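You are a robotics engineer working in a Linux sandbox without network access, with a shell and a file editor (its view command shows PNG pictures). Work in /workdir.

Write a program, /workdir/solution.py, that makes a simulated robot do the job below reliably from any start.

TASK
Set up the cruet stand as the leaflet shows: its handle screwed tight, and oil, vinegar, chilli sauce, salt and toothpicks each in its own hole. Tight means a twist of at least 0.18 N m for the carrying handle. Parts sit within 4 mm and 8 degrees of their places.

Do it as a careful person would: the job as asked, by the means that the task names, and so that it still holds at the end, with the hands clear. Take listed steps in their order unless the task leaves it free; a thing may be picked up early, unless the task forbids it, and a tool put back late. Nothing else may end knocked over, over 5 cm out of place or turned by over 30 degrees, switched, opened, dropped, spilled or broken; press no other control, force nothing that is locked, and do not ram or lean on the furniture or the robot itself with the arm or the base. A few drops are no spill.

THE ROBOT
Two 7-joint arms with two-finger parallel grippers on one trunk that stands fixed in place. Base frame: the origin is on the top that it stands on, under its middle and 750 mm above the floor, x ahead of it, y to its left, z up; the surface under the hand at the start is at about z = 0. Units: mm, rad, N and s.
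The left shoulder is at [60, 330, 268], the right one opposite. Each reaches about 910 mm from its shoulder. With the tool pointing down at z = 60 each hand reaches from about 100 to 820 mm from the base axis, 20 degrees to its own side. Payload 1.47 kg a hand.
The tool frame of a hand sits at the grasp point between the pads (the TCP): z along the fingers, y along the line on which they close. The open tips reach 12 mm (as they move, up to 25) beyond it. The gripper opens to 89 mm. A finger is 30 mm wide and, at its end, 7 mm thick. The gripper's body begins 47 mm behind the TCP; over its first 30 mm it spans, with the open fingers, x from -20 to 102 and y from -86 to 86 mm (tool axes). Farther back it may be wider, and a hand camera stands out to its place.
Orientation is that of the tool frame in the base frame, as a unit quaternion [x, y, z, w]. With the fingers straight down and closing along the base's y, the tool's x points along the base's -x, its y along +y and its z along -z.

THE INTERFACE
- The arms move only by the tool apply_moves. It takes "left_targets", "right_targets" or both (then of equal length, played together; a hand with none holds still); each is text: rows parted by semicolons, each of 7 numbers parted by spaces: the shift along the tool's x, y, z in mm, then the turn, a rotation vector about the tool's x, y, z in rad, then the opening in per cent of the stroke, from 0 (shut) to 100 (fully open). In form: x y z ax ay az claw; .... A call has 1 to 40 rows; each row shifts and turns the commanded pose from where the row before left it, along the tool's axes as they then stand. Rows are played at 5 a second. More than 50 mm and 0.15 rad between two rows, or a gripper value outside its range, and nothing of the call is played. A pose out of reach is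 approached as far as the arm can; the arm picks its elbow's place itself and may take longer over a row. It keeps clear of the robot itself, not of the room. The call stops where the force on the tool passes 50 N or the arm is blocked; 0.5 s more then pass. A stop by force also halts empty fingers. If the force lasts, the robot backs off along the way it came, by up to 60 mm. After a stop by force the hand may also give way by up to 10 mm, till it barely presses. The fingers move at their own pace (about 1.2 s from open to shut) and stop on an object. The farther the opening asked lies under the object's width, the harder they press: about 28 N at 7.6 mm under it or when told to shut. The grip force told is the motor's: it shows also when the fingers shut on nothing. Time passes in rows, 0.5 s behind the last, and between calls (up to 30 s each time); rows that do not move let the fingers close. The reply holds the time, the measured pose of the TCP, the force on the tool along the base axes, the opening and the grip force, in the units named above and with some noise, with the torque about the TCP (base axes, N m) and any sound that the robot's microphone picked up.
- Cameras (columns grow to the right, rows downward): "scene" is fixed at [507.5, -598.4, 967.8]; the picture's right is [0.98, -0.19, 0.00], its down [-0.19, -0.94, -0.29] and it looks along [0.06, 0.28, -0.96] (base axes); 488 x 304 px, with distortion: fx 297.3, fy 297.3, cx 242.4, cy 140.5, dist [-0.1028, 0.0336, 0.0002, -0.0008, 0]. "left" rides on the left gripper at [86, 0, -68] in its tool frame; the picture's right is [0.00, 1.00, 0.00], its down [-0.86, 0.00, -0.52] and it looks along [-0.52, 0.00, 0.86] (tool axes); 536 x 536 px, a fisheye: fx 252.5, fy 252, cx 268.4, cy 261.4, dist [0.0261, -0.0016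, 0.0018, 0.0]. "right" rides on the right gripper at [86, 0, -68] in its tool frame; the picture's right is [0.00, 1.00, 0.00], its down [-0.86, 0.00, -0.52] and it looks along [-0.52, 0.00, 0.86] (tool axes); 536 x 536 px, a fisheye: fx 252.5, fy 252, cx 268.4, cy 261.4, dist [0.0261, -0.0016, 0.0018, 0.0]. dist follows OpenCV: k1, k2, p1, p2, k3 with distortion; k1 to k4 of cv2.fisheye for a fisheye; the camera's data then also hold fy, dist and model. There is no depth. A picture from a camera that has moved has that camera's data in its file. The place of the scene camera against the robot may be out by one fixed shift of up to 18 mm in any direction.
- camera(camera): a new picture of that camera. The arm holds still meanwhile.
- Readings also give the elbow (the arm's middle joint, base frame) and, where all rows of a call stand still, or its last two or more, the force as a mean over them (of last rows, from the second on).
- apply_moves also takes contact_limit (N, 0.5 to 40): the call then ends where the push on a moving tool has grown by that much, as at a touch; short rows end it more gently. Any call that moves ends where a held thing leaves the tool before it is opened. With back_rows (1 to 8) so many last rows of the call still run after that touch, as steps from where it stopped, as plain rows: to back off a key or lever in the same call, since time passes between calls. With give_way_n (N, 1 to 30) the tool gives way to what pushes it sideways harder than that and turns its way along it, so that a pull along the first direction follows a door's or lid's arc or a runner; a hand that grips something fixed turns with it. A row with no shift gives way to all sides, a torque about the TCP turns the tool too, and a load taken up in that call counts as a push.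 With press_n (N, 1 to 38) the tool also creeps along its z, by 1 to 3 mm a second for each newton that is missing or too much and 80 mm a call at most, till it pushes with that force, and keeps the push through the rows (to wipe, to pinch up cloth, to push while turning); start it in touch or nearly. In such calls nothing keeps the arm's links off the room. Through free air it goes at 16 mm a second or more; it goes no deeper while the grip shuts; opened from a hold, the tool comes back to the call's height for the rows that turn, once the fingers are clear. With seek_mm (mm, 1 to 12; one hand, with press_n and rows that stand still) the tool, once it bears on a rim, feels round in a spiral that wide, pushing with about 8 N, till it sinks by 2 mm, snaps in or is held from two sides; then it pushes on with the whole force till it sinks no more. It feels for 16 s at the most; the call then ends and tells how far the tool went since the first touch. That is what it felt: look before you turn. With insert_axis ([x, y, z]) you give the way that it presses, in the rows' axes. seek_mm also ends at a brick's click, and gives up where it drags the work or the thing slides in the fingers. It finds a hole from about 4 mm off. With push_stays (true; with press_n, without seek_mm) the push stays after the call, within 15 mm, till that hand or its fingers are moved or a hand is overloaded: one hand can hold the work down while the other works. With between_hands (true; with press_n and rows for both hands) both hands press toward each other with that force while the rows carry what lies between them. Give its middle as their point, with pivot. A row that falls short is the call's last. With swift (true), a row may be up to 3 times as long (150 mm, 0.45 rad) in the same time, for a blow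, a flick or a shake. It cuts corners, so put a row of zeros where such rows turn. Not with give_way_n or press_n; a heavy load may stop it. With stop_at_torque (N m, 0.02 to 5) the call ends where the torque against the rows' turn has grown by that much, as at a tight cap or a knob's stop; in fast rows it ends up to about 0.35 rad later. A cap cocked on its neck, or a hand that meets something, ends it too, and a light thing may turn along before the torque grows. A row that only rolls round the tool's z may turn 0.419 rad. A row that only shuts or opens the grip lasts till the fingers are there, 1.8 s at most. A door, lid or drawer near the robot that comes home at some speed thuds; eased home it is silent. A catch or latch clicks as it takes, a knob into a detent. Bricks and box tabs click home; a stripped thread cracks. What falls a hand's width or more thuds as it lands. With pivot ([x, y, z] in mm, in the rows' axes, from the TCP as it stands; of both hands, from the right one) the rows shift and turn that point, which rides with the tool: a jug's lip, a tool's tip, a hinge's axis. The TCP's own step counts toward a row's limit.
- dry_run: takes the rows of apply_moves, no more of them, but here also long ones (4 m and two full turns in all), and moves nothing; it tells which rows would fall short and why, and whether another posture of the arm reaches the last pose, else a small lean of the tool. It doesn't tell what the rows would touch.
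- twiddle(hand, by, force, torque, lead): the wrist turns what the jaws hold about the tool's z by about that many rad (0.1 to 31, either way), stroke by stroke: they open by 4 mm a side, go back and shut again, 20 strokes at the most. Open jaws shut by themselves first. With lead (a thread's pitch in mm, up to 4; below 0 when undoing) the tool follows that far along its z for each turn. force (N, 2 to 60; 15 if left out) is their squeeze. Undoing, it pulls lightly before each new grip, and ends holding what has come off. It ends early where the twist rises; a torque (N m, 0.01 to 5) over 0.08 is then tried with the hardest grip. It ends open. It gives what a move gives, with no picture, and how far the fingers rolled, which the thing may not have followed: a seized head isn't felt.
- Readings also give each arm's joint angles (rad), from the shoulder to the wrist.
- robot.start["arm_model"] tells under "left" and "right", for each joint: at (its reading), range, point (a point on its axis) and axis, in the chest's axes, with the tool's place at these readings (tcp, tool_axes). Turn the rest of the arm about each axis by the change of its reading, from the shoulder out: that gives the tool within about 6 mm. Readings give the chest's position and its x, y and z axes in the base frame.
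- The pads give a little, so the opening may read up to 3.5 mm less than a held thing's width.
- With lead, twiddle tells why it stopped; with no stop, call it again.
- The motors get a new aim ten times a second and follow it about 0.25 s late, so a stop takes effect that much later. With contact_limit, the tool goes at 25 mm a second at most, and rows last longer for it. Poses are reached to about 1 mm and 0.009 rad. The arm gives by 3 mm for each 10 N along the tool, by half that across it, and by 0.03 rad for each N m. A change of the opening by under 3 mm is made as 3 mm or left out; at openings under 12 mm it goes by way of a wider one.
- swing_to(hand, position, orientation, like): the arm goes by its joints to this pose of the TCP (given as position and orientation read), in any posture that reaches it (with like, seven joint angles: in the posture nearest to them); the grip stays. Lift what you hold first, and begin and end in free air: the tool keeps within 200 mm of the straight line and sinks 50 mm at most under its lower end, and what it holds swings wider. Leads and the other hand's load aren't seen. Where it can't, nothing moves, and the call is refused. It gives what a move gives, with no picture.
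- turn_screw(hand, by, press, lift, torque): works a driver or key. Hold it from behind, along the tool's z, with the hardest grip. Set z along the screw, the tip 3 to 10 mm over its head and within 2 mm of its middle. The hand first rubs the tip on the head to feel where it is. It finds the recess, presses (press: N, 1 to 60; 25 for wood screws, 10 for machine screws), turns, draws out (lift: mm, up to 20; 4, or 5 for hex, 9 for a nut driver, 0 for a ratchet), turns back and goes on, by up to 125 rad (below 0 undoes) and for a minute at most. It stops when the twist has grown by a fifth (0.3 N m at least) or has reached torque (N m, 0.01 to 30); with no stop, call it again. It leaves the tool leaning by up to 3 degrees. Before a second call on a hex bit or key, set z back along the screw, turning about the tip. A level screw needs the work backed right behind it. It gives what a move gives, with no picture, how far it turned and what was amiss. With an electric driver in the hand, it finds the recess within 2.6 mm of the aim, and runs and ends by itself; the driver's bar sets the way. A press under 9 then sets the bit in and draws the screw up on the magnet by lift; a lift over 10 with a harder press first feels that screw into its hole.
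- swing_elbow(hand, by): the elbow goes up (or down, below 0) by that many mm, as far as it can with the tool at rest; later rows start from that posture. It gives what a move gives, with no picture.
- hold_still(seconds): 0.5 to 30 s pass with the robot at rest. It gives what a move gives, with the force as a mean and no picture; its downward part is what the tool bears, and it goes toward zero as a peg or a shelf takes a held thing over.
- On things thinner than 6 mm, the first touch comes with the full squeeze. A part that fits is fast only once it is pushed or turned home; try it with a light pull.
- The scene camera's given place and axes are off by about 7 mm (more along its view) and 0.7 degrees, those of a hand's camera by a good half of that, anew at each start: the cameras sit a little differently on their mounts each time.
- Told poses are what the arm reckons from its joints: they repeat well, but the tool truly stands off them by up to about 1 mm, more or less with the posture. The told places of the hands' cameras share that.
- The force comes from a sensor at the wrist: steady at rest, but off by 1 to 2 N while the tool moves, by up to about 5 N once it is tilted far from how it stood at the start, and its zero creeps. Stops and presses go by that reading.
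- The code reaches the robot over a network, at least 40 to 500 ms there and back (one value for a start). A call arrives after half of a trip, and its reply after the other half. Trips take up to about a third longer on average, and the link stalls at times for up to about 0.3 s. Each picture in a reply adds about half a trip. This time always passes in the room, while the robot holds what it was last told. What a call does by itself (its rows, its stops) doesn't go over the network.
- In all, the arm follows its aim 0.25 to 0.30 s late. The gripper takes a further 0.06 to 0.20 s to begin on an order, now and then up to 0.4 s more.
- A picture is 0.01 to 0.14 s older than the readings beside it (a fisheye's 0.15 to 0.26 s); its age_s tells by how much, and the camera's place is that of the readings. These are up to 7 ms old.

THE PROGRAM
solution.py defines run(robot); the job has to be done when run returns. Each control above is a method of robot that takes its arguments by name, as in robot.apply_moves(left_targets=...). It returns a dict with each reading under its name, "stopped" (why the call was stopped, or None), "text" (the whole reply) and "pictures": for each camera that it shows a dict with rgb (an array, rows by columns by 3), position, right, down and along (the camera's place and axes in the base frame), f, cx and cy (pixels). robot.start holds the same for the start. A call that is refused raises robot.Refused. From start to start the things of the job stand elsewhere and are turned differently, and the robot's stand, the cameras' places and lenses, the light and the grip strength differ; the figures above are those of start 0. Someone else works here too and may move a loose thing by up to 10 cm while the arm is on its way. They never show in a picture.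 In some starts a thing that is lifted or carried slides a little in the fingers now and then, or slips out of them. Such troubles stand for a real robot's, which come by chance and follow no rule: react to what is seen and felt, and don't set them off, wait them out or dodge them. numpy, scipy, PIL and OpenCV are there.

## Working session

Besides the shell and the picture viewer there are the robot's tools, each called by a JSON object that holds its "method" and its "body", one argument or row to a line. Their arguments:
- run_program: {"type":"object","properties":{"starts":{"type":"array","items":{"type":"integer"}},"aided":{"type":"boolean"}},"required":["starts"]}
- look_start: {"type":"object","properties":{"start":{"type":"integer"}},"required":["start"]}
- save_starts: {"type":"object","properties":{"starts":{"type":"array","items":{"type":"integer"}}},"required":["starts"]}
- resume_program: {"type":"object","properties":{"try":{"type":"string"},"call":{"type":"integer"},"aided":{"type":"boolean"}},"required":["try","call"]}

Start 0 reads:
clock: 0.0
left_position: [461.3, -42.6, 224.0]
left_orientation: [0.0, 1.0, 0.0, 0.001]
left_ft_force: [0.0, 0.0, 0.0]
left_torque: [0.0, 0.0, 0.0]
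left_width: 88.7
left_grip_force: 0.1
left_joint angles: [0.581, 0.267, 0.188, 1.721, -0.054, 1.159, -2.356]
left_elbow: [161.1, 252.1, 536.9]
right_position: [245.7, -304.2, 271.7]
right_orientation: [-0.001, 1.0, 0.0, 0.0]
right_ft_force: [0.0, 0.0, 0.0]
right_torque: [0.0, 0.0, 0.0]
right_width: 88.7
right_grip_force: 0.1
right_joint angles: [1.007, -1.274, -0.464, 2.648, -0.449, 1.721, -2.353]
right_elbow: [-63.1, -568.0, 397.9]
chest position: [0.1, -0.2, 267.9]
chest axes: [[1.0, 0.0, 0.0], [0.0, 1.0, 0.0], [0.0, 0.0, 1.0]]
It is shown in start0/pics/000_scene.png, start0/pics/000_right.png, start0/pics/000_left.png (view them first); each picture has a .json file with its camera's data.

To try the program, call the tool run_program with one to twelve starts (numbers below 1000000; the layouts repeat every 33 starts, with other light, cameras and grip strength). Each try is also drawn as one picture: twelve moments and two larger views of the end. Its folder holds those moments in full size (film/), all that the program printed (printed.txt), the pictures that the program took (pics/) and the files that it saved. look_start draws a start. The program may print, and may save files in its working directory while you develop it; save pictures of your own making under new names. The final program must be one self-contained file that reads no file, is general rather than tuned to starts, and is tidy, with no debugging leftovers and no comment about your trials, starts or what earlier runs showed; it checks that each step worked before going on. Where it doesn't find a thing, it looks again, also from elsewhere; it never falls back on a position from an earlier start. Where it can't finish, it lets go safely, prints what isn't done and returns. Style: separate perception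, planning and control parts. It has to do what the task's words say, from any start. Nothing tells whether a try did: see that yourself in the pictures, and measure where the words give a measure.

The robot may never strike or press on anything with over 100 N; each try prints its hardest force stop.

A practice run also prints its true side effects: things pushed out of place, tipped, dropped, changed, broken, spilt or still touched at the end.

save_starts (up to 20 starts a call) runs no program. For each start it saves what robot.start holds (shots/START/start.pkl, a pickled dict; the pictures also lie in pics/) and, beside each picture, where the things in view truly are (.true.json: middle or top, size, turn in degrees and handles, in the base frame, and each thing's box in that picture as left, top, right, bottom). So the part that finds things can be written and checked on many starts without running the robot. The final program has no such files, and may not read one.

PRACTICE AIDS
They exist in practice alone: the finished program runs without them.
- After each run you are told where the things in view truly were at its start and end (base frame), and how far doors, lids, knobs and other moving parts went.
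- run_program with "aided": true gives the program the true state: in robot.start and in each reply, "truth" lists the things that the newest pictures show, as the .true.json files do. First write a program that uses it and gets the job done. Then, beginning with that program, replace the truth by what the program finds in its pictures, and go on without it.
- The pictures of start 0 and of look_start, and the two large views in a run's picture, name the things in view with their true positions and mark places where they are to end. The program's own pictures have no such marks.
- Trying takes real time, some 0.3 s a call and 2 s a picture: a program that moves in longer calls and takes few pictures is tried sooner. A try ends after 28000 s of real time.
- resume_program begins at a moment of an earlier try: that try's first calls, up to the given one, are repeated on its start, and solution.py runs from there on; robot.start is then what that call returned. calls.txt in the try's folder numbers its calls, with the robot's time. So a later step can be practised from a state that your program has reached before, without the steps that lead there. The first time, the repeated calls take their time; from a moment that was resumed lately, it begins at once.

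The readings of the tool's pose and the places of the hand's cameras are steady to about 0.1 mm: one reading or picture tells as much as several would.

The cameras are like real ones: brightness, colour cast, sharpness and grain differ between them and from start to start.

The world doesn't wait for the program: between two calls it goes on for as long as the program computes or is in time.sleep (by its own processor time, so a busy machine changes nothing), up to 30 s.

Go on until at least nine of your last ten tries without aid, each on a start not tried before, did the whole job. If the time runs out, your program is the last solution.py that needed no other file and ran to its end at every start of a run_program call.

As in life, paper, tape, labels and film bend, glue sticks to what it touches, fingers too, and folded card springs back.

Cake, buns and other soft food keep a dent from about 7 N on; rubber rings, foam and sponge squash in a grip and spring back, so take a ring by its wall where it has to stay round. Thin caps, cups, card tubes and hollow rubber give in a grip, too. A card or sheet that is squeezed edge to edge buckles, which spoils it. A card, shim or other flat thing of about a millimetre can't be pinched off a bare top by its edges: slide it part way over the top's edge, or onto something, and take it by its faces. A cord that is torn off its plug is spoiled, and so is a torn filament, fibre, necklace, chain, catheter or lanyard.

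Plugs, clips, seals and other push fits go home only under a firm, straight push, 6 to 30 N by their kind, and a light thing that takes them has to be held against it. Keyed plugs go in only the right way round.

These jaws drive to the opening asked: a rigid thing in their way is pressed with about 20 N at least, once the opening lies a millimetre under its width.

```bash
cd /workdir; ls -laR . | head -50; cat start0/pics/*.json; nproc; free -g; python3 -c "import cv2, numpy, scipy; print(cv2.__version__, numpy.__version__, scipy.__version__)"
```

```text
.:
total 16
drwxr-xr-x  4 agent agent 4096 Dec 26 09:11 .
drwxr-xr-x 22 root  root  4096 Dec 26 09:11 ..
drwxr-xr-x  2 agent agent 4096 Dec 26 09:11 pics
drwxr-xr-x  3 agent agent 4096 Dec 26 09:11 start0

./pics:
total 8
drwxr-xr-x 2 agent agent 4096 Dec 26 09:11 .
drwxr-xr-x 4 agent agent 4096 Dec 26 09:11 ..

./start0:
total 12
drwxr-xr-x 3 agent agent 4096 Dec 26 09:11 .
drwxr-xr-x 4 agent agent 4096 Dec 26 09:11 ..
drwxr-xr-x 2 agent agent 4096 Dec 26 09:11 pics

./start0/pics:
total 1008
drwxr-xr-x 2 agent agent   4096 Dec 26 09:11 .
drwxr-xr-x 3 agent agent   4096 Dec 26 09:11 ..
-rw-r--r-- 1 agent agent    266 Jan  1  1970 000_left.json
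-rw-r--r-- 1 agent agent 381685 Jan  1  1970 000_left.png
-rw-r--r-- 1 agent agent    267 Jan  1  1970 000_right.json
-rw-r--r-- 1 agent agent 391366 Jan  1  1970 000_right.png
-rw-r--r-- 1 agent agent    273 Jan  1  1970 000_scene.json
-rw-r--r-- 1 agent agent 231924 Jan  1  1970 000_scene.png
{"position": [374.1, -42.6, 292.2], "right": [0.0006, 1.0, -0.0004], "down": [0.8558, -0.0003, 0.5173], "along": [0.5173, -0.0007, -0.8558], "f": 252.5, "cx": 268.4, "cy": 261.4, "fy": 252.0, "dist": [0.0261, -0.0016, 0.0018, 0.0], "model": "fisheye", "age_s": 0.19}{"position": [159.9, -303.9, 339.9], "right": [-0.0017, 1.0, -0.0012], "down": [0.8561, 0.002, 0.5169], "along": [0.5169, -0.0001, -0.8561], "f": 252.5, "cx": 268.4, "cy": 261.4, "fy": 252.0, "dist": [0.0261, -0.0016, 0.0018, 0.0], "model": "fisheye", "age_s": 0.156}{"position": [507.5, -598.4, 967.8], "right": [0.9809, -0.1943, 0.0], "down": [-0.1862, -0.94, -0.2858], "along": [0.0555, 0.2803, -0.9583], "f": 297.3, "cx": 242.4, "cy": 140.5, "fy": 297.3, "dist": [-0.1028, 0.0336, 0.0002, -0.0008, 0], "model": "radial", "age_s": 0.072}2
               total        used        free      shared  buff/cache   available
Mem:               3           0           3           0           0           3
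Swap:              0           0           0
4.12.0 2.3.5 1.16.1
```

View /workdir/start0/pics/000_scene.png

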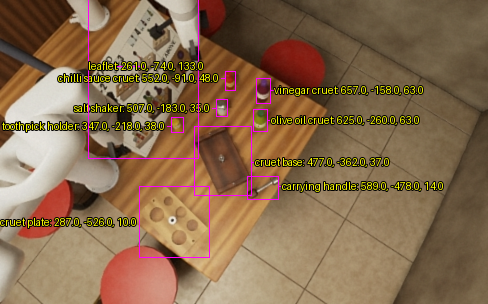

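View /workdir/start0/pics/000_right.png

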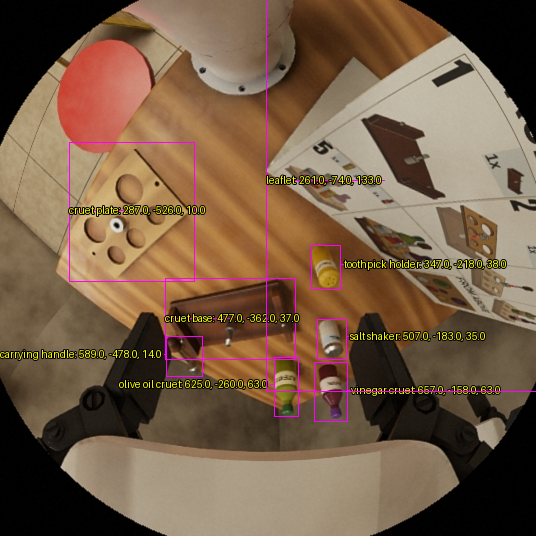

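View /workdir/start0/pics/000_left.png

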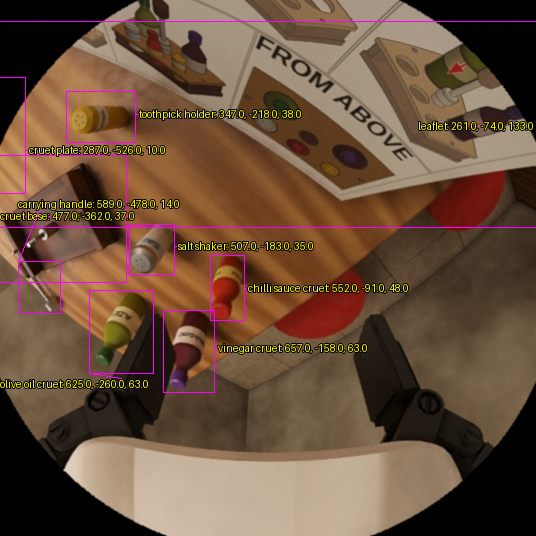

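{"method": "save_starts", "body": {
  "starts": [0,1,2,3,4,5,6,7,8,9,10,11,12,13,14,15,16,17,18,19]
}}

```text
shots/0: start.pkl, pics/000_scene.true.json, pics/000_right.true.json, pics/000_left.true.json
shots/1: start.pkl, pics/000_scene.true.json, pics/000_right.true.json, pics/000_left.true.json
shots/2: start.pkl, pics/000_scene.true.json, pics/000_right.true.json, pics/000_left.true.json
shots/3: start.pkl, pics/000_scene.true.json, pics/000_right.true.json, pics/000_left.true.json
shots/4: start.pkl, pics/000_scene.true.json, pics/000_right.true.json, pics/000_left.true.json
shots/5: start.pkl, pics/000_scene.true.json, pics/000_right.true.json, pics/000_left.true.json
shots/6: start.pkl, pics/000_scene.true.json, pics/000_right.true.json, pics/000_left.true.json
shots/7: start.pkl, pics/000_scene.true.json, pics/000_right.true.json, pics/000_left.true.json
shots/8: start.pkl, pics/000_scene.true.json, pics/000_right.true.json, pics/000_left.true.json
shots/9: start.pkl, pics/000_scene.true.json, pics/000_right.true.json, pics/000_left.true.json
shots/10: start.pkl, pics/000_scene.true.json, pics/000_right.true.json, pics/000_left.true.json
shots/11: start.pkl, pics/000_scene.true.json, pics/000_right.true.json, pics/000_left.true.json
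shots/12: start.pkl, pics/000_scene.true.json, pics/000_right.true.json, pics/000_left.true.json
shots/13: start.pkl, pics/000_scene.true.json, pics/000_right.true.json, pics/000_left.true.json
shots/14: start.pkl, pics/000_scene.true.json, pics/000_right.true.json, pics/000_left.true.json
shots/15: start.pkl, pics/000_scene.true.json, pics/000_right.true.json, pics/000_left.true.json
shots/16: start.pkl, pics/000_scene.true.json, pics/000_right.true.json, pics/000_left.true.json
shots/17: start.pkl, pics/000_scene.true.json, pics/000_right.true.json, pics/000_left.true.json
shots/18: start.pkl, pics/000_scene.true.json, pics/000_right.true.json, pics/000_left.true.json
shots/19: start.pkl, pics/000_scene.true.json, pics/000_right.true.json, pics/000_left.true.json
```

{"method": "look_start", "body": {
  "start": 1
}}

```text
clock: 0.0
left_position: [258.1, 295.4, 325.3]
left_orientation: [-0.001, 1.0, 0.0, 0.001]
left_ft_force: [0.0, 0.0, 0.0]
left_torque: [0.0, 0.0, 0.0]
left_width: 88.7
left_grip_force: 0.0
left_joint angles: [1.026, -1.134, -0.412, 2.463, -0.38, 1.763, -2.374]
left_elbow: [-49.0, 551.1, 435.1]
right_position: [665.0, -330.0, 215.9]
right_orientation: [0.0, 1.0, 0.0, 0.0]
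right_ft_force: [0.0, 0.0, 0.0]
right_torque: [0.0, 0.0, 0.0]
right_width: 88.7
right_grip_force: 0.1
right_joint angles: [-0.752, 0.784, 1.15, 1.398, -0.71, 1.407, -2.745]
right_elbow: [254.9, -447.1, 461.0]
chest position: [-0.0, -0.1, 268.0]
chest axes: [[1.0, 0.0, 0.0], [0.0, 1.0, 0.0], [0.0, 0.0, 1.0]]
pictures: runs/002_start1/pics/000_scene.png, runs/002_start1/pics/000_right.png, runs/002_start1/pics/000_left.png
```

```bash
cd /workdir; ls shots/0 shots/0/pics; for c in scene right left; do python3 -m json.tool --compact shots/0/pics/000_$c.true.json; echo; done; python3 -c "
import pickle
s=pickle.load(open('shots/0/start.pkl','rb'))
for k,v in s.items():
    if k=='pictures':
        for c,p in v.items(): print(c,{a:(b if a!='rgb' else b.shape) for a,b in p.items()})
    else: print(k,':',v)
"
```

```text
shots/0:
pics
start.pkl

shots/0/pics:
000_left.json
000_left.png
000_left.true.json
000_right.json
000_right.png
000_right.true.json
000_scene.json
000_scene.png
000_scene.true.json
{"time_s":0.0,"things":[{"name":"cruet base","centre":[477.0,-362.0,37.0],"size":[200.0,120.0,74.0],"yaw":-75.0,"tilt":0,"foot_top_z":[0.0,74.0],"box":[194,126,251,195]},{"name":"cruet plate","centre":[287.0,-526.0,10.0],"size":[200.0,120.0,20.0],"yaw":126.0,"tilt":0,"foot_top_z":[0.0,20.0],"box":[139,186,209,257]},{"name":"olive oil cruet","centre":[625.0,-260.0,63.0],"size":[45.0,45.0,125.0],"yaw":10.0,"tilt":0,"foot_top_z":[0.0,125.0],"box":[253,109,267,131]},{"name":"vinegar cruet","centre":[657.0,-158.0,63.0],"size":[45.0,45.0,125.0],"yaw":146.0,"tilt":0,"foot_top_z":[0.0,125.0],"box":[256,78,270,103]},{"name":"chilli sauce cruet","centre":[552.0,-91.0,48.0],"size":[33.0,33.0,95.0],"yaw":-88.0,"tilt":0,"foot_top_z":[0.0,95.0],"box":[225,71,235,90]},{"name":"salt shaker","centre":[507.0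,-183.0,35.0],"size":[34.0,34.0,70.0],"yaw":156.0,"tilt":0,"foot_top_z":[0.0,70.0],"box":[216,99,227,116]},{"name":"toothpick holder","centre":[347.0,-218.0,38.0],"size":[28.0,28.0,76.0],"yaw":51.0,"tilt":0,"foot_top_z":[0.0,76.0],"box":[171,117,183,132]},{"name":"carrying handle","centre":[589.0,-478.0,14.0],"size":[28.0,28.0,110.0],"yaw":-160.0,"tilt":90,"foot_top_z":[0.0,28.0],"box":[247,176,278,199]},{"name":"leaflet","centre":[261.0,-74.0,133.0],"size":[420.0,193.0,265.0],"yaw":56.0,"tilt":0,"foot_top_z":[0.0,265.0],"box":[88,-4,198,158]}]}

{"time_s":0.0,"things":[{"name":"cruet base","centre":[477.0,-362.0,37.0],"size":[200.0,120.0,74.0],"yaw":-75.0,"tilt":0,"foot_top_z":[0.0,74.0],"box":[165,278,295,359]},{"name":"cruet plate","centre":[287.0,-526.0,10.0],"size":[200.0,120.0,20.0],"yaw":126.0,"tilt":0,"foot_top_z":[0.0,20.0],"box":[69,142,194,281]},{"name":"olive oil cruet","centre":[625.0,-260.0,63.0],"size":[45.0,45.0,125.0],"yaw":10.0,"tilt":0,"foot_top_z":[0.0,125.0],"box":[274,357,298,416]},{"name":"vinegar cruet","centre":[657.0,-158.0,63.0],"size":[45.0,45.0,125.0],"yaw":146.0,"tilt":0,"foot_top_z":[0.0,125.0],"box":[314,362,347,421]},{"name":"chilli sauce cruet","centre":[552.0,-91.0,48.0],"size":[33.0,33.0,95.0],"yaw":-88.0,"tilt":0,"foot_top_z":[0.0,95.0]},{"name":"salt shaker","centre":[507.0,-183.0,35.0],"size":[34.0,34.0,70.0],"yaw":156.0,"tilt":0,"foot_top_z":[0.0,70.0],"box":[317,319,346,359]},{"name":"toothpick holder","centre":[347.0,-218.0,38.0],"size":[28.0,28.0,76.0],"yaw":51.0,"tilt":0,"foot_top_z":[0.0,76.0],"box":[311,245,340,289]},{"name":"carrying handle","centre":[589.0,-478.0,14.0],"size":[28.0,28.0,110.0],"yaw":-160.0,"tilt":90,"foot_top_z":[0.0,28.0],"box":[166,336,202,376]},{"name":"leaflet","centre":[261.0,-74.0,133.0],"size":[420.0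,193.0,265.0],"yaw":56.0,"tilt":0,"foot_top_z":[0.0,265.0],"box":[266,-34,559,391]}]}

{"time_s":0.0,"things":[{"name":"cruet base","centre":[477.0,-362.0,37.0],"size":[200.0,120.0,74.0],"yaw":-75.0,"tilt":0,"foot_top_z":[0.0,74.0],"box":[-1,155,126,282]},{"name":"cruet plate","centre":[287.0,-526.0,10.0],"size":[200.0,120.0,20.0],"yaw":126.0,"tilt":0,"foot_top_z":[0.0,20.0],"box":[-23,77,25,193]},{"name":"olive oil cruet","centre":[625.0,-260.0,63.0],"size":[45.0,45.0,125.0],"yaw":10.0,"tilt":0,"foot_top_z":[0.0,125.0],"box":[89,290,153,373]},{"name":"vinegar cruet","centre":[657.0,-158.0,63.0],"size":[45.0,45.0,125.0],"yaw":146.0,"tilt":0,"foot_top_z":[0.0,125.0],"box":[163,310,214,392]},{"name":"chilli sauce cruet","centre":[552.0,-91.0,48.0],"size":[33.0,33.0,95.0],"yaw":-88.0,"tilt":0,"foot_top_z":[0.0,95.0],"box":[210,255,244,320]},{"name":"salt shaker","centre":[507.0,-183.0,35.0],"size":[34.0,34.0,70.0],"yaw":156.0,"tilt":0,"foot_top_z":[0.0,70.0],"box":[129,224,174,275]},{"name":"toothpick holder","centre":[347.0,-218.0,38.0],"size":[28.0,28.0,76.0],"yaw":51.0,"tilt":0,"foot_top_z":[0.0,76.0],"box":[66,91,135,142]},{"name":"carrying handle","centre":[589.0,-478.0,14.0],"size":[28.0,28.0,110.0],"yaw":-160.0,"tilt":90,"foot_top_z":[0.0,28.0],"box":[18,261,60,313]},{"name":"leaflet","centre":[261.0,-74.0,133.0],"size":[420.0,193.0,265.0],"yaw":56.0,"tilt":0,"foot_top_z":[0.0,265.0],"box":[-16,21,564,227]}]}

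stopped : None
text : clock: 0.0
left_position: [461.3, -42.6, 224.0]
left_orientation: [0.0, 1.0, 0.0, 0.001]
left_ft_force: [0.0, 0.0, 0.0]
left_torque: [0.0, 0.0, 0.0]
left_width: 88.7
left_grip_force: 0.1
left_joint angles: [0.581, 0.267, 0.188, 1.721, -0.054, 1.159, -2.356]
left_elbow: [161.1, 252.1, 536.9]
right_position: [245.7, -304.2, 271.7]
right_orientation: [-0.001, 1.0, 0.0, 0.0]
right_ft_force: [0.0, 0.0, 0.0]
right_torque: [0.0, 0.0, 0.0]
right_width: 88.7
right_grip_force: 0.1
right_joint angles: [1.007, -1.274, -0.464, 2.648, -0.449, 1.721, -2.353]
right_elbow: [-63.1, -568.0, 397.9]
chest position: [0.1, -0.2, 267.9]
chest axes: [[1.0, 0.0, 0.0], [0.0, 1.0, 0.0], [0.0, 0.0, 1.0]]
clock : 0.0
left_position : [461.3, -42.6, 224.0]
left_orientation : [0.0, 1.0, 0.0, 0.001]
left_ft_force : [0.0, 0.0, 0.0]
left_torque : [0.0, 0.0, 0.0]
left_width : 88.7
left_grip_force : 0.1
left_joint angles : [0.581, 0.267, 0.188, 1.721, -0.054, 1.159, -2.356]
left_elbow : [161.1, 252.1, 536.9]
right_position : [245.7, -304.2, 271.7]
right_orientation : [-0.001, 1.0, 0.0, 0.0]
right_ft_force : [0.0, 0.0, 0.0]
right_torque : [0.0, 0.0, 0.0]
right_width : 88.7
right_grip_force : 0.1
right_joint angles : [1.007, -1.274, -0.464, 2.648, -0.449, 1.721, -2.353]
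right_elbow : [-63.1, -568.0, 397.9]
chest position : [0.1, -0.2, 267.9]
chest axes : [[1.0, 0.0, 0.0], [0.0, 1.0, 0.0], [0.0, 0.0, 1.0]]
scene {'position': array([ 507.5, -598.4,  967.8]), 'right': array([ 0.9809, -0.1943,  0.    ]), 'down': array([-0.1862, -0.94  , -0.2858]), 'along': array([ 0.0555,  0.2803, -0.9583]), 'f': 297.3, 'cx': 242.4, 'cy': 140.5, 'fy': 297.3, 'dist': array([-0.1028,  0.0336,  0.0002, -0.0008,  0.    ]), 'model': 'radial', 'age_s': 0.072, 'rgb': (304, 488, 3)}
right {'position': array([ 159.9, -303.9,  339.9]), 'right': array([-0.0017,  1.    , -0.0012]), 'down': array([0.8561, 0.002 , 0.5169]), 'along': array([ 5.169e-01, -1.000e-04, -8.561e-01]), 'f': 252.5, 'cx': 268.4, 'cy': 261.4, 'fy': 252.0, 'dist': array([ 0.0261, -0.0016,  0.0018,  0.    ]), 'model': 'fisheye', 'age_s': 0.156, 'rgb': (536, 536, 3)}
left {'position': array([374.1, -42.6, 292.2]), 'right': array([ 6.e-04,  1.e+00, -4.e-04]), 'down': array([ 8.558e-01, -3.000e-04,  5.173e-01]), 'along': array([ 5.173e-01, -7.000e-04, -8.558e-01]), 'f': 252.5, 'cx': 268.4, 'cy': 261.4, 'fy': 252.0, 'dist': array([ 0.0261, -0.0016,  0.0018,  0.    ]), 'model': 'fisheye', 'age_s': 0.19, 'rgb': (536, 536, 3)}
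arm_model : {'left': {'at': [0.58172, 0.26634, 0.18884, 1.72159, -0.05498, 1.1582, -2.35585], 'range': [[-3.05433, 3.05433], [-2.02458, 2.05949], [-3.05433, 3.05433], [-0.05236, 3.15905], [-3.05433, 3.05433], [-1.65806, 3.10669], [-3.05433, 3.05433]], 'point': [[60.0, 330.0, 0.0], [60.0, 330.0, 0.0], [124.4, 287.6, 282.7], [160.6, 252.1, 269.1], [407.3, 11.1, 202.9], [407.3, 11.1, 202.9], [461.1, -42.7, 105.9]], 'axis': [[0.0, 0.0, -1.0], [0.5495, 0.8355, 0.0], [-0.2199, 0.1446, -0.9647], [0.6911, 0.7211, -0.0494], [-0.6477, 0.6481, 0.4005], [0.7076, 0.7066, 0.0009], [-0.001, -0.0003, 1.0]], 'slides': [False, False, False, False, False, False, False], 'tcp': [461.2, -42.6, -43.9], 'tool_axes': [[-1.0, 0.0003, -0.001], [0.0003, 1.0, 0.0003], [0.001, 0.0003, -1.0]]}, 'right': {'at': [1.00671, -1.27444, -0.46408, 2.64697, -0.4482, 1.72072, -2.35358], 'range': [[-3.05433, 3.05433], [-2.02458, 2.05949], [-3.05433, 3.05433], [-0.05236, 3.15905], [-3.05433, 3.05433], [-1.65806, 3.10669], [-3.05433, 3.05433]], 'point': [[60.0, -330.0, 0.0], [60.0, -330.0, 0.0], [-89.8, -566.8, 85.6], [-62.7, -567.8, 130.5], [192.2, -358.2, 250.6], [192.2, -358.2, 250.6], [245.7, -304.3, 153.6]], 'axis': [[0.0, 0.0, 1.0], [-0.845, 0.5347, 0.0], [-0.5114, -0.8082, 0.292], [-0.6858, 0.5886, 0.428], [0.6959, 0.7025, 0.1491], [-0.7104, 0.7039, -0.0005], [0.0002, -0.0005, -1.0]], 'slides': [False, False, False, False, False, False, False], 'tcp': [245.7, -304.3, 3.8], 'tool_axes': [[-1.0, -0.0019, -0.0002], [-0.0019, 1.0, -0.0005], [0.0002, -0.0005, -1.0]]}}
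```

View /workdir/runs/002_start1/pics/000_scene.png

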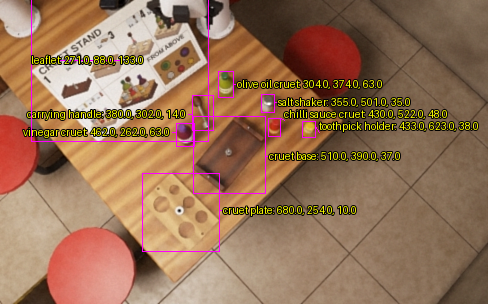

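View /workdir/runs/002_start1/pics/000_right.png

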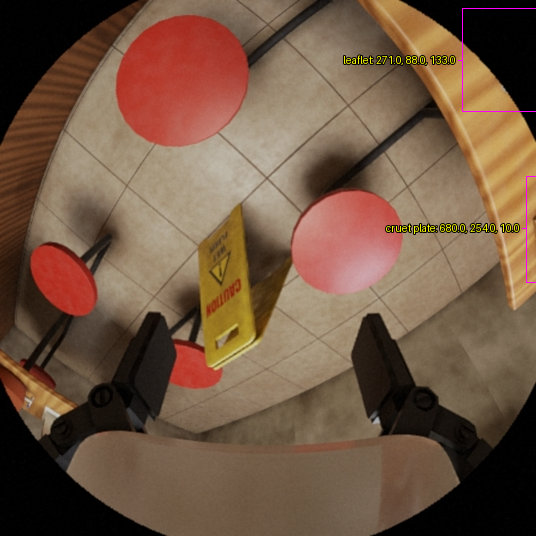

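{"method": "save_starts", "body": {
  "starts": [20,21,22,23,24,25,26,27,28,29,30,31,32,33,34,35,36,37,38,39]
}}

```text
shots/20: start.pkl, pics/000_scene.true.json, pics/000_right.true.json, pics/000_left.true.json
shots/21: start.pkl, pics/000_scene.true.json, pics/000_right.true.json, pics/000_left.true.json
shots/22: start.pkl, pics/000_scene.true.json, pics/000_right.true.json, pics/000_left.true.json
shots/23: start.pkl, pics/000_scene.true.json, pics/000_right.true.json, pics/000_left.true.json
shots/24: start.pkl, pics/000_scene.true.json, pics/000_right.true.json, pics/000_left.true.json
shots/25: start.pkl, pics/000_scene.true.json, pics/000_right.true.json, pics/000_left.true.json
shots/26: start.pkl, pics/000_scene.true.json, pics/000_right.true.json, pics/000_left.true.json
shots/27: start.pkl, pics/000_scene.true.json, pics/000_right.true.json, pics/000_left.true.json
shots/28: start.pkl, pics/000_scene.true.json, pics/000_right.true.json, pics/000_left.true.json
shots/29: start.pkl, pics/000_scene.true.json, pics/000_right.true.json, pics/000_left.true.json
shots/30: start.pkl, pics/000_scene.true.json, pics/000_right.true.json, pics/000_left.true.json
shots/31: start.pkl, pics/000_scene.true.json, pics/000_right.true.json, pics/000_left.true.json
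shots/32: start.pkl, pics/000_scene.true.json, pics/000_right.true.json, pics/000_left.true.json
shots/33: start.pkl, pics/000_scene.true.json, pics/000_right.true.json, pics/000_left.true.json
shots/34: start.pkl, pics/000_scene.true.json, pics/000_right.true.json, pics/000_left.true.json
shots/35: start.pkl, pics/000_scene.true.json, pics/000_right.true.json, pics/000_left.true.json
shots/36: start.pkl, pics/000_scene.true.json, pics/000_right.true.json, pics/000_left.true.json
shots/37: start.pkl, pics/000_scene.true.json, pics/000_right.true.json, pics/000_left.true.json
shots/38: start.pkl, pics/000_scene.true.json, pics/000_right.true.json, pics/000_left.true.json
shots/39: start.pkl, pics/000_scene.true.json, pics/000_right.true.json, pics/000_left.true.json
```

```bash
cd /workdir; mkdir -p tmp; cat > tmp/mont.py <<'E'
import cv2, numpy as np, json, pickle,sys
ims=[]
for s in range(0,20):
    im=cv2.imread(f'shots/{s}/pics/000_scene.png')
    cv2.putText(im,str(s),(440,290),0,0.8,(0,255,255),2)
    ims.append(im)
for k in range(2):
    a=ims[k*12:(k+1)*12]
    while len(a)<12: a.append(np.zeros_like(ims[0]))
    cv2.imwrite(f'tmp/m{k}.png',np.vstack([np.hstack(a[i*3:i*3+3]) for i in range(4)]))
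E
python3 tmp/mont.py
```

```text
(no output)
```

View /workdir/tmp/m0.png

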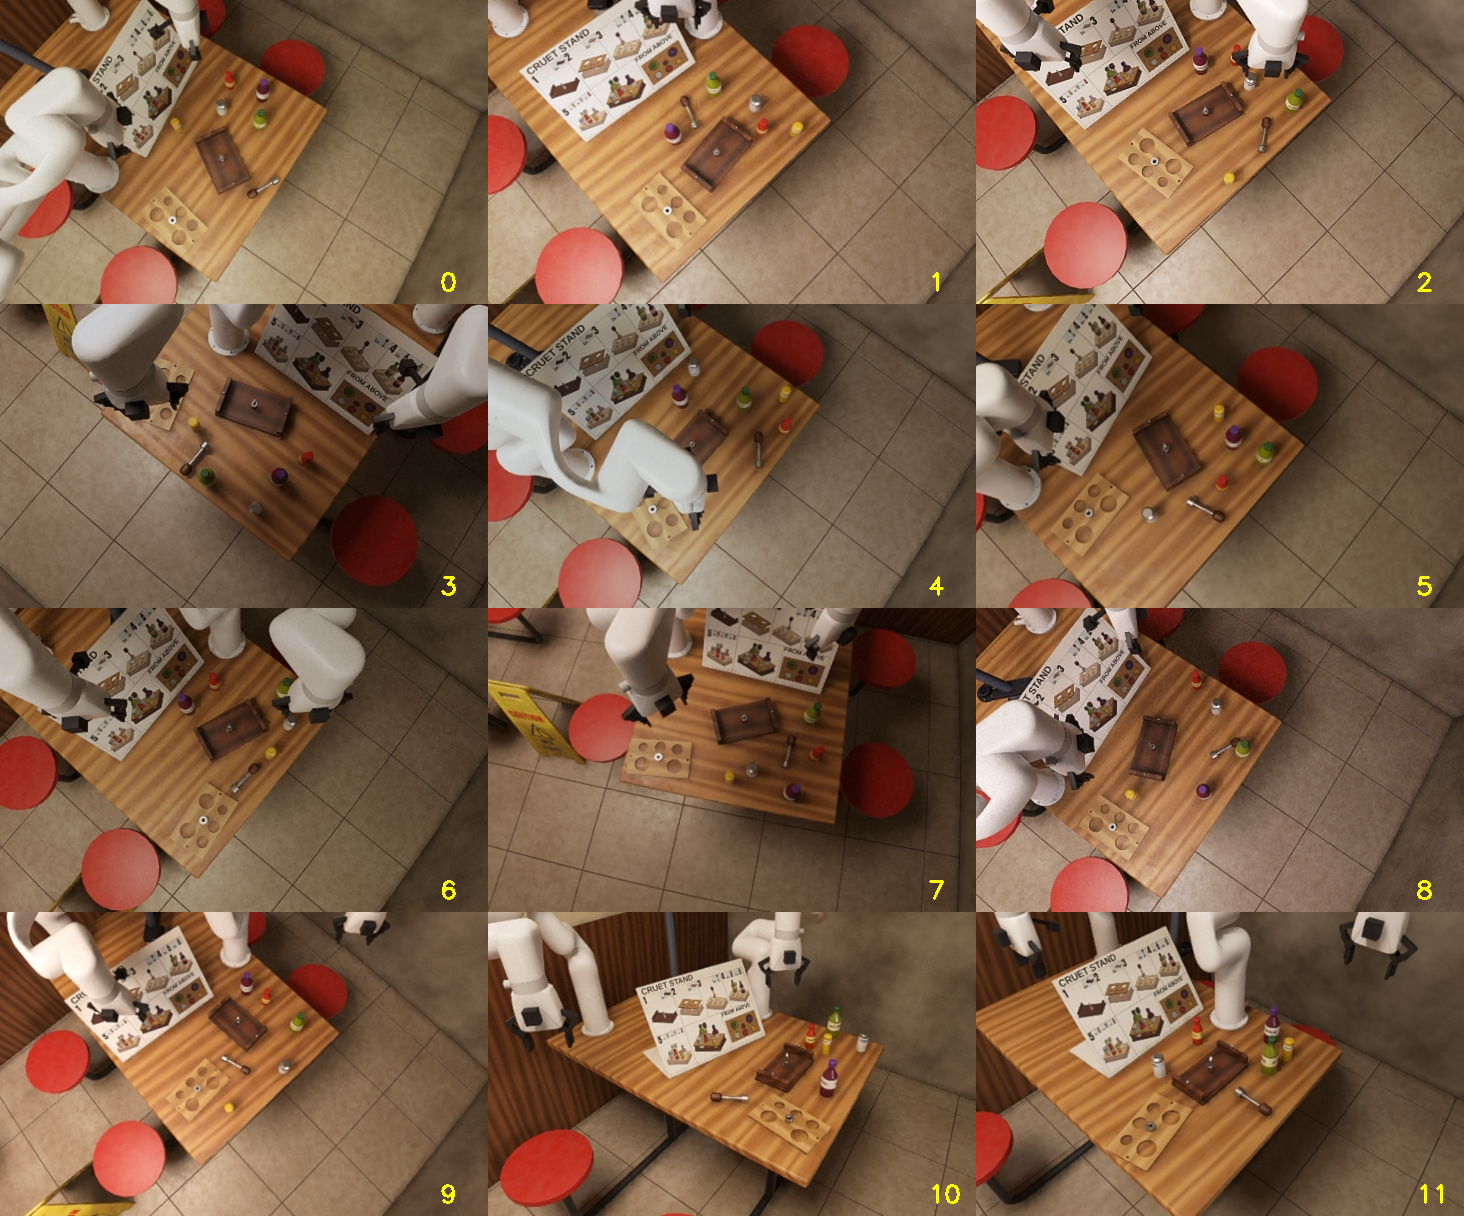

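```bash
cd /workdir; cat > tmp/tab.py <<'E'
import json,pickle,numpy as np
for s in range(40):
    th={}
    for c in ['scene','left','right']:
        for t in json.load(open(f'shots/{s}/pics/000_{c}.true.json'))['things']: th[t['name']]=t
    st=pickle.load(open(f'shots/{s}/start.pkl','rb'))
    o=f'{s:2d} '
    for n in ['cruet base','cruet plate','carrying handle','leaflet']:
        t=th.get(n)
        o+=f"{n.split()[-1][:2]}({t['centre'][0]:.0f},{t['centre'][1]:.0f},{t['yaw']:.0f}) " if t else f'{n} ? '
    for n in ['olive oil cruet','vinegar cruet','chilli sauce cruet','salt shaker','toothpick holder']:
        t=th.get(n)
        o+=f"{n[:2]}({t['centre'][0]:.0f},{t['centre'][1]:.0f}) " if t else f'{n} ? '
    o+=f"L{np.round(st['left_position']).astype(int).tolist()} R{np.round(st['right_position']).astype(int).tolist()}".replace(', ',',')
    print(o)
    if s==0: ref={n:(t['size'],t['tilt'],t['foot_top_z']) for n,t in th.items()}
    for n,t in th.items():
        if n not in ref or ref[n]!=(t['size'],t['tilt'],t['foot_top_z']): print('    diff',n,t)
E
python3 tmp/tab.py
```

```text
 0 ba(477,-362,-75) pl(287,-526,126) ha(589,-478,-160) le(261,-74,56) ol(625,-260) vi(657,-158) ch(552,-91) sa(507,-183) to(347,-218) L[461,-43,224] R[246,-304,272]
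 1 ba(510,390,-37) pl(680,254,-133) ha(380,302,-155) le(271,88,130) ol(304,374) vi(462,262) ch(430,522) sa(355,501) to(433,623) L[258,295,325] R[665,-330,216]
 2 ba(458,342,-55) pl(613,198,55) ha(517,522,171) le(307,58,132) ol(419,606) vi(302,319) ch(272,429) sa(355,474) to(658,419) L[420,498,254] R[462,25,344]
 3 ba(295,-285,63) pl(216,-543,153) ha(425,-471,-46) le(201,-44,44) ol(485,-439) vi(510,-249) ch(469,-166) sa(584,-321) to(334,-458) L[463,-8,303] R[367,-516,339]
 4 ba(429,-304,44) pl(294,-480,115) ha(627,-338,84) le(229,-41,39) ol(600,-186) vi(407,-156) ch(712,-283) sa(456,-53) to(728,-179) L[463,3,306] R[442,-464,249]
 5 ba(484,-249,-61) pl(267,-414,-129) ha(586,-421,-31) le(256,-76,61) ol(755,-282) vi(672,-232) ch(633,-356) sa(436,-429) to(637,-153) L[462,19,353] R[266,-288,273]
 6 ba(369,315,-66) pl(636,213,142) ha(521,349,130) le(215,37,137) ol(265,494) vi(284,189) ch(216,280) sa(366,501) to(457,431) L[398,502,276] R[389,46,336]
 7 ba(450,-296,69) pl(401,-591,-128) ha(616,-233,131) le(289,-87,41) ol(564,-110) vi(725,-313) ch(673,-176) sa(602,-369) to(585,-440) L[461,-45,244] R[412,-505,312]
 8 ba(434,-267,68) pl(271,-498,138) ha(669,-309,21) le(253,-71,51) ol(721,-331) vi(575,-442) ch(613,-66) sa(664,-168) to(353,-412) L[463,-10,270] R[314,-340,300]
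 9 ba(372,353,49) pl(624,223,-40) ha(533,354,61) le(325,33,132) ol(379,568) vi(228,380) ch(275,457) sa(540,523) to(690,337) L[186,710,283] R[462,32,248]
10 ba(467,325,135) pl(692,263,-144) ha(575,116,-106) le(257,85,118) ol(292,569) vi(597,415) ch(347,454) sa(399,634) to(394,497) L[307,347,246] R[550,-330,246]
11 ba(300,460,180) pl(537,472,12) ha(309,615,88) le(293,145,-177) ol(179,571) vi(65,501) ch(219,334) sa(390,345) to(103,584) L[68,731,354] R[509,3,274]
12 ba(486,362,73) pl(675,246,-148) ha(450,653,-144) le(349,111,135) ol(341,496) vi(342,662) ch(222,521) sa(284,407) to(461,532) L[68,730,296] R[390,33,289]
13 ba(392,-316,130) pl(357,-533,-30) ha(568,-289,25) le(311,-38,43) ol(678,-181) vi(440,-148) ch(644,-236) sa(552,-144) to(519,-427) L[389,-45,295] R[426,-510,249]
14 ba(435,-216,-145) pl(365,-515,-144) ha(306,-347,-125) le(215,-56,45) ol(628,-349) vi(594,-268) ch(546,-386) sa(485,-334) to(719,-272) L[461,-35,257] R[343,-418,342]
15 ba(452,292,-101) pl(636,193,55) ha(566,400,121) le(302,79,132) ol(615,420) vi(408,572) ch(569,519) sa(359,469) to(455,517) L[429,476,263] R[384,73,306]
16 ba(467,-325,45) pl(362,-544,107) ha(574,-426,14) le(284,-115,37) ol(568,-68) vi(564,-182) ch(754,-191) sa(701,-291) to(614,-332) L[390,-35,278] R[334,-321,347]
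17 ba(453,-222,-48) pl(278,-272,139) ha(423,-460,16) le(204,-35,45) ol(568,-71) vi(461,-59) ch(612,-153) sa(552,-347) to(582,-200) L[463,0,342] R[415,-336,244]
18 ba(499,242,-42) pl(675,160,45) ha(566,384,147) le(308,57,130) ol(373,547) vi(305,418) ch(370,650) sa(261,480) to(546,490) L[414,489,306] R[386,64,301]
19 ba(525,-293,-129) pl(314,-403,148) ha(389,-562,73) le(227,-71,46) ol(647,-104) vi(701,-202) ch(447,-182) sa(609,-380) to(513,-94) L[462,22,291] R[440,-406,261]
20 ba(374,342,141) pl(658,263,-8) ha(426,595,-170) le(298,53,124) ol(227,434) vi(332,538) ch(346,625) sa(499,470) to(433,501) L[68,730,350] R[491,8,337]
21 ba(397,-396,152) pl(205,-517,79) ha(578,-505,23) le(276,-101,43) ol(597,-374) vi(666,-296) ch(481,-279) sa(501,-163) to(474,-546) L[498,-26,266] R[550,-331,216]
22 ba(455,-278,-47) pl(298,-429,106) ha(511,-510,176) le(294,-76,45) ol(694,-403) vi(762,-216) ch(573,-393) sa(567,-116) to(621,-192) L[390,-35,294] R[432,-474,288]
23 ba(477,237,-5) pl(728,259,129) ha(484,487,48) le(280,74,143) ol(250,354) vi(389,395) ch(313,551) sa(385,572) to(289,427) L[68,730,289] R[462,24,324]
24 ba(359,367,-60) pl(710,230,-136) ha(572,298,-111) le(277,108,146) ol(220,479) vi(386,641) ch(579,432) sa(495,228) to(437,511) L[407,494,303] R[385,73,335]
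25 ba(492,-318,67) pl(242,-419,49) ha(332,-200,92) le(202,-69,39) ol(627,-117) vi(444,-86) ch(576,-51) sa(518,-22) to(500,67) L[451,106,249] R[434,-330,249]
26 ba(453,-359,179) pl(354,-525,135) ha(634,-157,-89) le(289,-68,47) ol(520,-143) vi(612,-449) ch(717,-355) sa(673,-274) to(741,-235) L[463,15,335] R[453,-454,264]
27 ba(462,-334,48) pl(260,-462,143) ha(344,-286,-159) le(322,-44,46) ol(510,-481) vi(715,-229) ch(583,-420) sa(544,-188) to(648,-145) L[462,-33,340] R[439,-500,276]
    diff carrying handle {'name': 'carrying handle', 'centre': [344.0, -286.0, 14.0], 'size': [28.0, 28.0, 110.0], 'yaw': -159.0, 'tilt': 90, 'foot_top_z': [-6.0, 34.0], 'box': [377, 100, 461, 161]}
28 ba(399,288,111) pl(684,221,-179) ha(543,497,-26) le(308,39,130) ol(466,443) vi(302,424) ch(351,476) sa(462,582) to(544,367) L[363,388,337] R[462,29,290]
29 ba(431,332,-56) pl(686,299,44) ha(587,445,60) le(333,146,135) ol(451,515) vi(384,672) ch(274,513) sa(128,440) to(357,518) L[344,470,338] R[454,90,246]
30 ba(419,-279,35) pl(271,-457,-36) ha(459,-516,-87) le(277,-76,41) ol(704,-341) vi(536,-167) ch(624,-427) sa(671,-277) to(541,-318) L[455,-87,290] R[433,-473,245]
31 ba(467,325,135) pl(699,300,-40) ha(442,600,-159) le(314,43,133) ol(473,480) vi(579,419) ch(225,517) sa(545,185) to(216,352) L[377,518,353] R[388,53,339]
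32 ba(366,226,-132) pl(581,129,-153) ha(358,560,139) le(219,38,132) ol(495,358) vi(362,455) ch(277,325) sa(535,269) to(269,558) L[362,393,324] R[387,58,314]
33 ba(477,-362,-75) pl(287,-526,126) ha(589,-478,-160) le(261,-74,56) ol(625,-260) vi(657,-158) ch(552,-91) sa(507,-183) to(347,-218) L[462,-13,299] R[259,-293,268]
34 ba(510,390,-37) pl(680,254,-133) ha(380,302,-155) le(271,88,130) ol(304,374) vi(462,262) ch(430,522) sa(355,501) to(433,623) L[229,318,264] R[434,-330,263]
35 ba(458,342,-55) pl(613,198,55) ha(516,522,171) le(307,58,133) ol(419,606) vi(302,319) ch(272,429) sa(355,474) to(657,420) L[376,519,323] R[459,58,259]
36 ba(295,-285,63) pl(216,-543,153) ha(425,-471,-46) le(201,-44,44) ol(485,-439) vi(510,-249) ch(469,-166) sa(584,-321) to(334,-458) L[462,-28,348] R[187,-710,253]
37 ba(429,-304,44) pl(294,-480,115) ha(627,-338,84) le(229,-41,39) ol(600,-186) vi(407,-156) ch(712,-283) sa(456,-53) to(728,-179) L[463,-11,301] R[418,-379,331]
38 ba(484,-249,-61) pl(267,-414,-129) ha(586,-421,-31) le(256,-76,61) ol(755,-282) vi(672,-232) ch(633,-356) sa(436,-429) to(637,-153) L[496,34,352] R[422,-372,263]
39 ba(369,315,-66) pl(636,213,142) ha(521,349,130) le(215,37,137) ol(265,494) vi(284,189) ch(216,280) sa(366,501) to(457,431) L[346,454,336] R[388,56,340]
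```

View /workdir/tmp/m1.png

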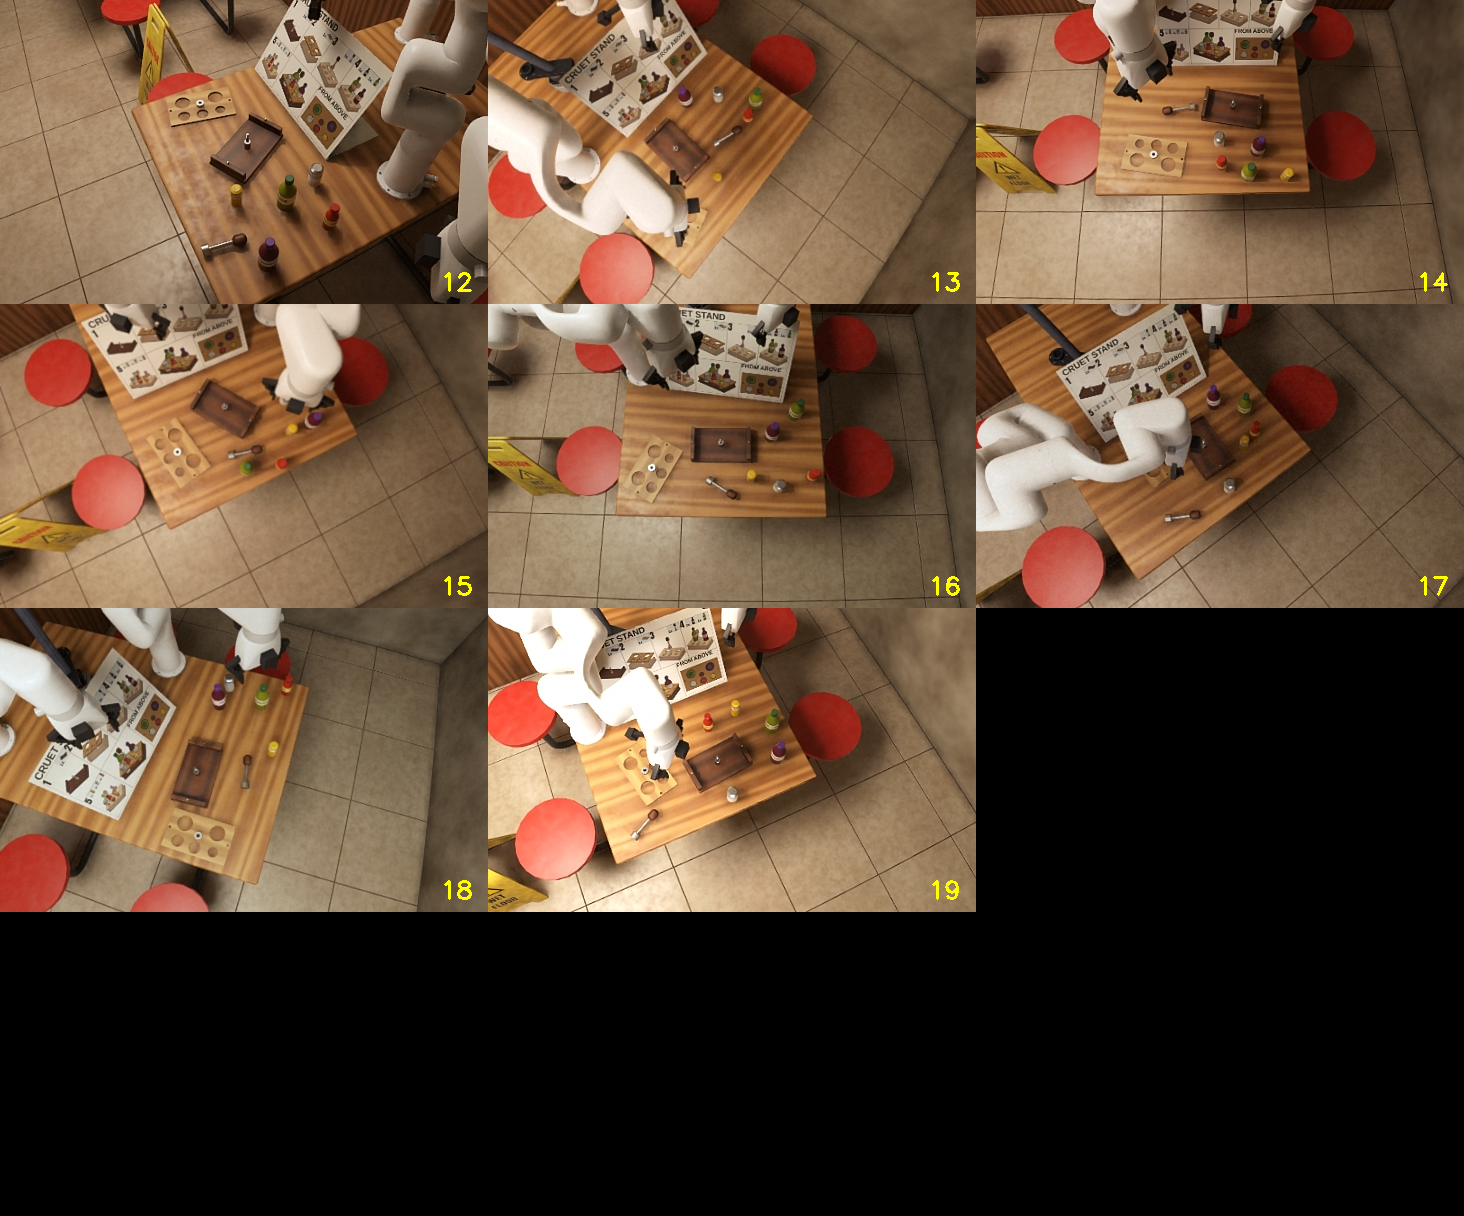

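```bash
cd /workdir; mkdir -p dev; cat > dev/base.py <<'E'
import numpy as np, cv2, pickle, json
from scipy.spatial.transform import Rotation as Rot
np.set_printoptions(precision=2,suppress=True,linewidth=160)
CAM_P=np.array([86.,0,-68]); CAM_R=np.array([[0,-0.856,-0.517],[1,0,0],[0,-0.517,0.856]]) # columns right, down, along
def down(yaw,pitch=0):
    # yaw: direction (deg) in which camera looks; 
    R=Rot.from_euler('z',yaw,degrees=True).as_matrix()@np.diag([-1.,1,-1])
    return R@Rot.from_euler('y',pitch,degrees=True).as_matrix()
class Arm:
    def __init__(s,robot,hand):
        s.r=robot;s.h=hand;s.upd(robot.start);s.claw=100
    def upd(s,rep):
        s.rep=rep
        if s.h+'_position' in rep:
            s.p=np.array(rep[s.h+'_position'],float);s.R=Rot.from_quat(rep[s.h+'_orientation']).as_matrix()
    def rows(s,p,R,step=40,astep=0.13,claw=None,p0=None,R0=None):
        p0=s.p if p0 is None else p0;R0=s.R if R0 is None else R0
        claw=s.claw if claw is None else claw
        rv=Rot.from_matrix(R0.T@R).as_rotvec();d=np.asarray(p,float)-p0
        n=max(1,int(np.ceil(max(np.linalg.norm(d)/step,np.linalg.norm(rv)/astep))))
        out=[];Rc=R0
        for i in range(n):
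            out.append(list(Rc.T@d/n)+list(rv/n)+[claw]);Rc=Rc@Rot.from_rotvec(rv/n).as_matrix()
        return out
    def play(s,rows,**k):
        for i in range(0,len(rows),40):
            rep=s.r.apply_moves(**{s.h+'_targets':';'.join(' '.join(f'{v:.5f}' for v in r) for r in rows[i:i+40])},**k)
            s.upd(rep)
            if rep['stopped']: print('STOP',rep['stopped']);break
        return rep
    def go(s,p,R=None,step=40,astep=.13,**k):
        R=s.R if R is None else R
        rep=s.play(s.rows(p,R,step,astep),**k)
        print('go',np.array(p),'->',s.p,'ang',round(np.degrees(Rot.from_matrix(s.R.T@R).magnitude()),2),'F',rep[s.h+'_ft_force'],'q',rep[s.h+'_joint angles'],'t',rep['clock'])
        return rep
    def grip(s,claw):
        s.claw=claw
        rep=s.play([[0]*6+[claw]])
        print('grip',claw,rep[s.h+'_width'],rep[s.h+'_grip_force']);return rep
    def look(s,name=None):
        rep=s.r.camera(camera=s.h);s.upd(rep)
        if name: pickle.dump(rep,open(name+'.pkl','wb'))
        return rep
    def view(s,target,dist,yaw,pitch):
        R=down(yaw,pitch);al=R@CAM_R[:,2]
        return np.asarray(target,float)-dist*al-R@CAM_P,R
def truth(rep):
    t=rep['truth']
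    return t
E
cat > dev/e1.py <<'E'
def run(robot):
    print(type(robot.start['truth']), str(robot.start['truth'])[:1500])
    print([a for a in dir(robot) if not a.startswith('_')])
    a=Arm(robot,'left')
    a.go([400,300,380],down(0))
    print(a.rep['text'],a.rep.keys())
    # plate
    for nm,tg in [('base',[510,390,30]),('plate',[680,254,10]),('handle',[380,302,14])]:
        p,R=a.view(tg,270,0,31); a.go(p,R); a.look(nm+'_top')
        p,R=a.view(tg,260,0,0); a.go(p,R); a.look(nm+'_obl')
    a.go([500,300,330],down(0))
    a.go([500,300,330],down(-70))
    # leaflet
    p,R=a.view([271,88,133],330,-140,-8); a.go(p,R); a.look('leaflet')
    p,R=a.view([271+20,88+100,70],230,-140,-8); a.go(p,R); a.look('leaflet2')
    p,R=a.view([271+100,88-50,90],230,-140,-8); a.go(p,R); a.look('leaflet3')
    p,R=a.view([271-70,88+50,180],230,-140,-8); a.go(p,R); a.look('leaflet4')
    p,R=a.view([271+40,88-80,180],230,-140,-8); a.go(p,R); a.look('leaflet5')
E
cat dev/base.py dev/e1.py > solution.py
```

```text
(no output)
```

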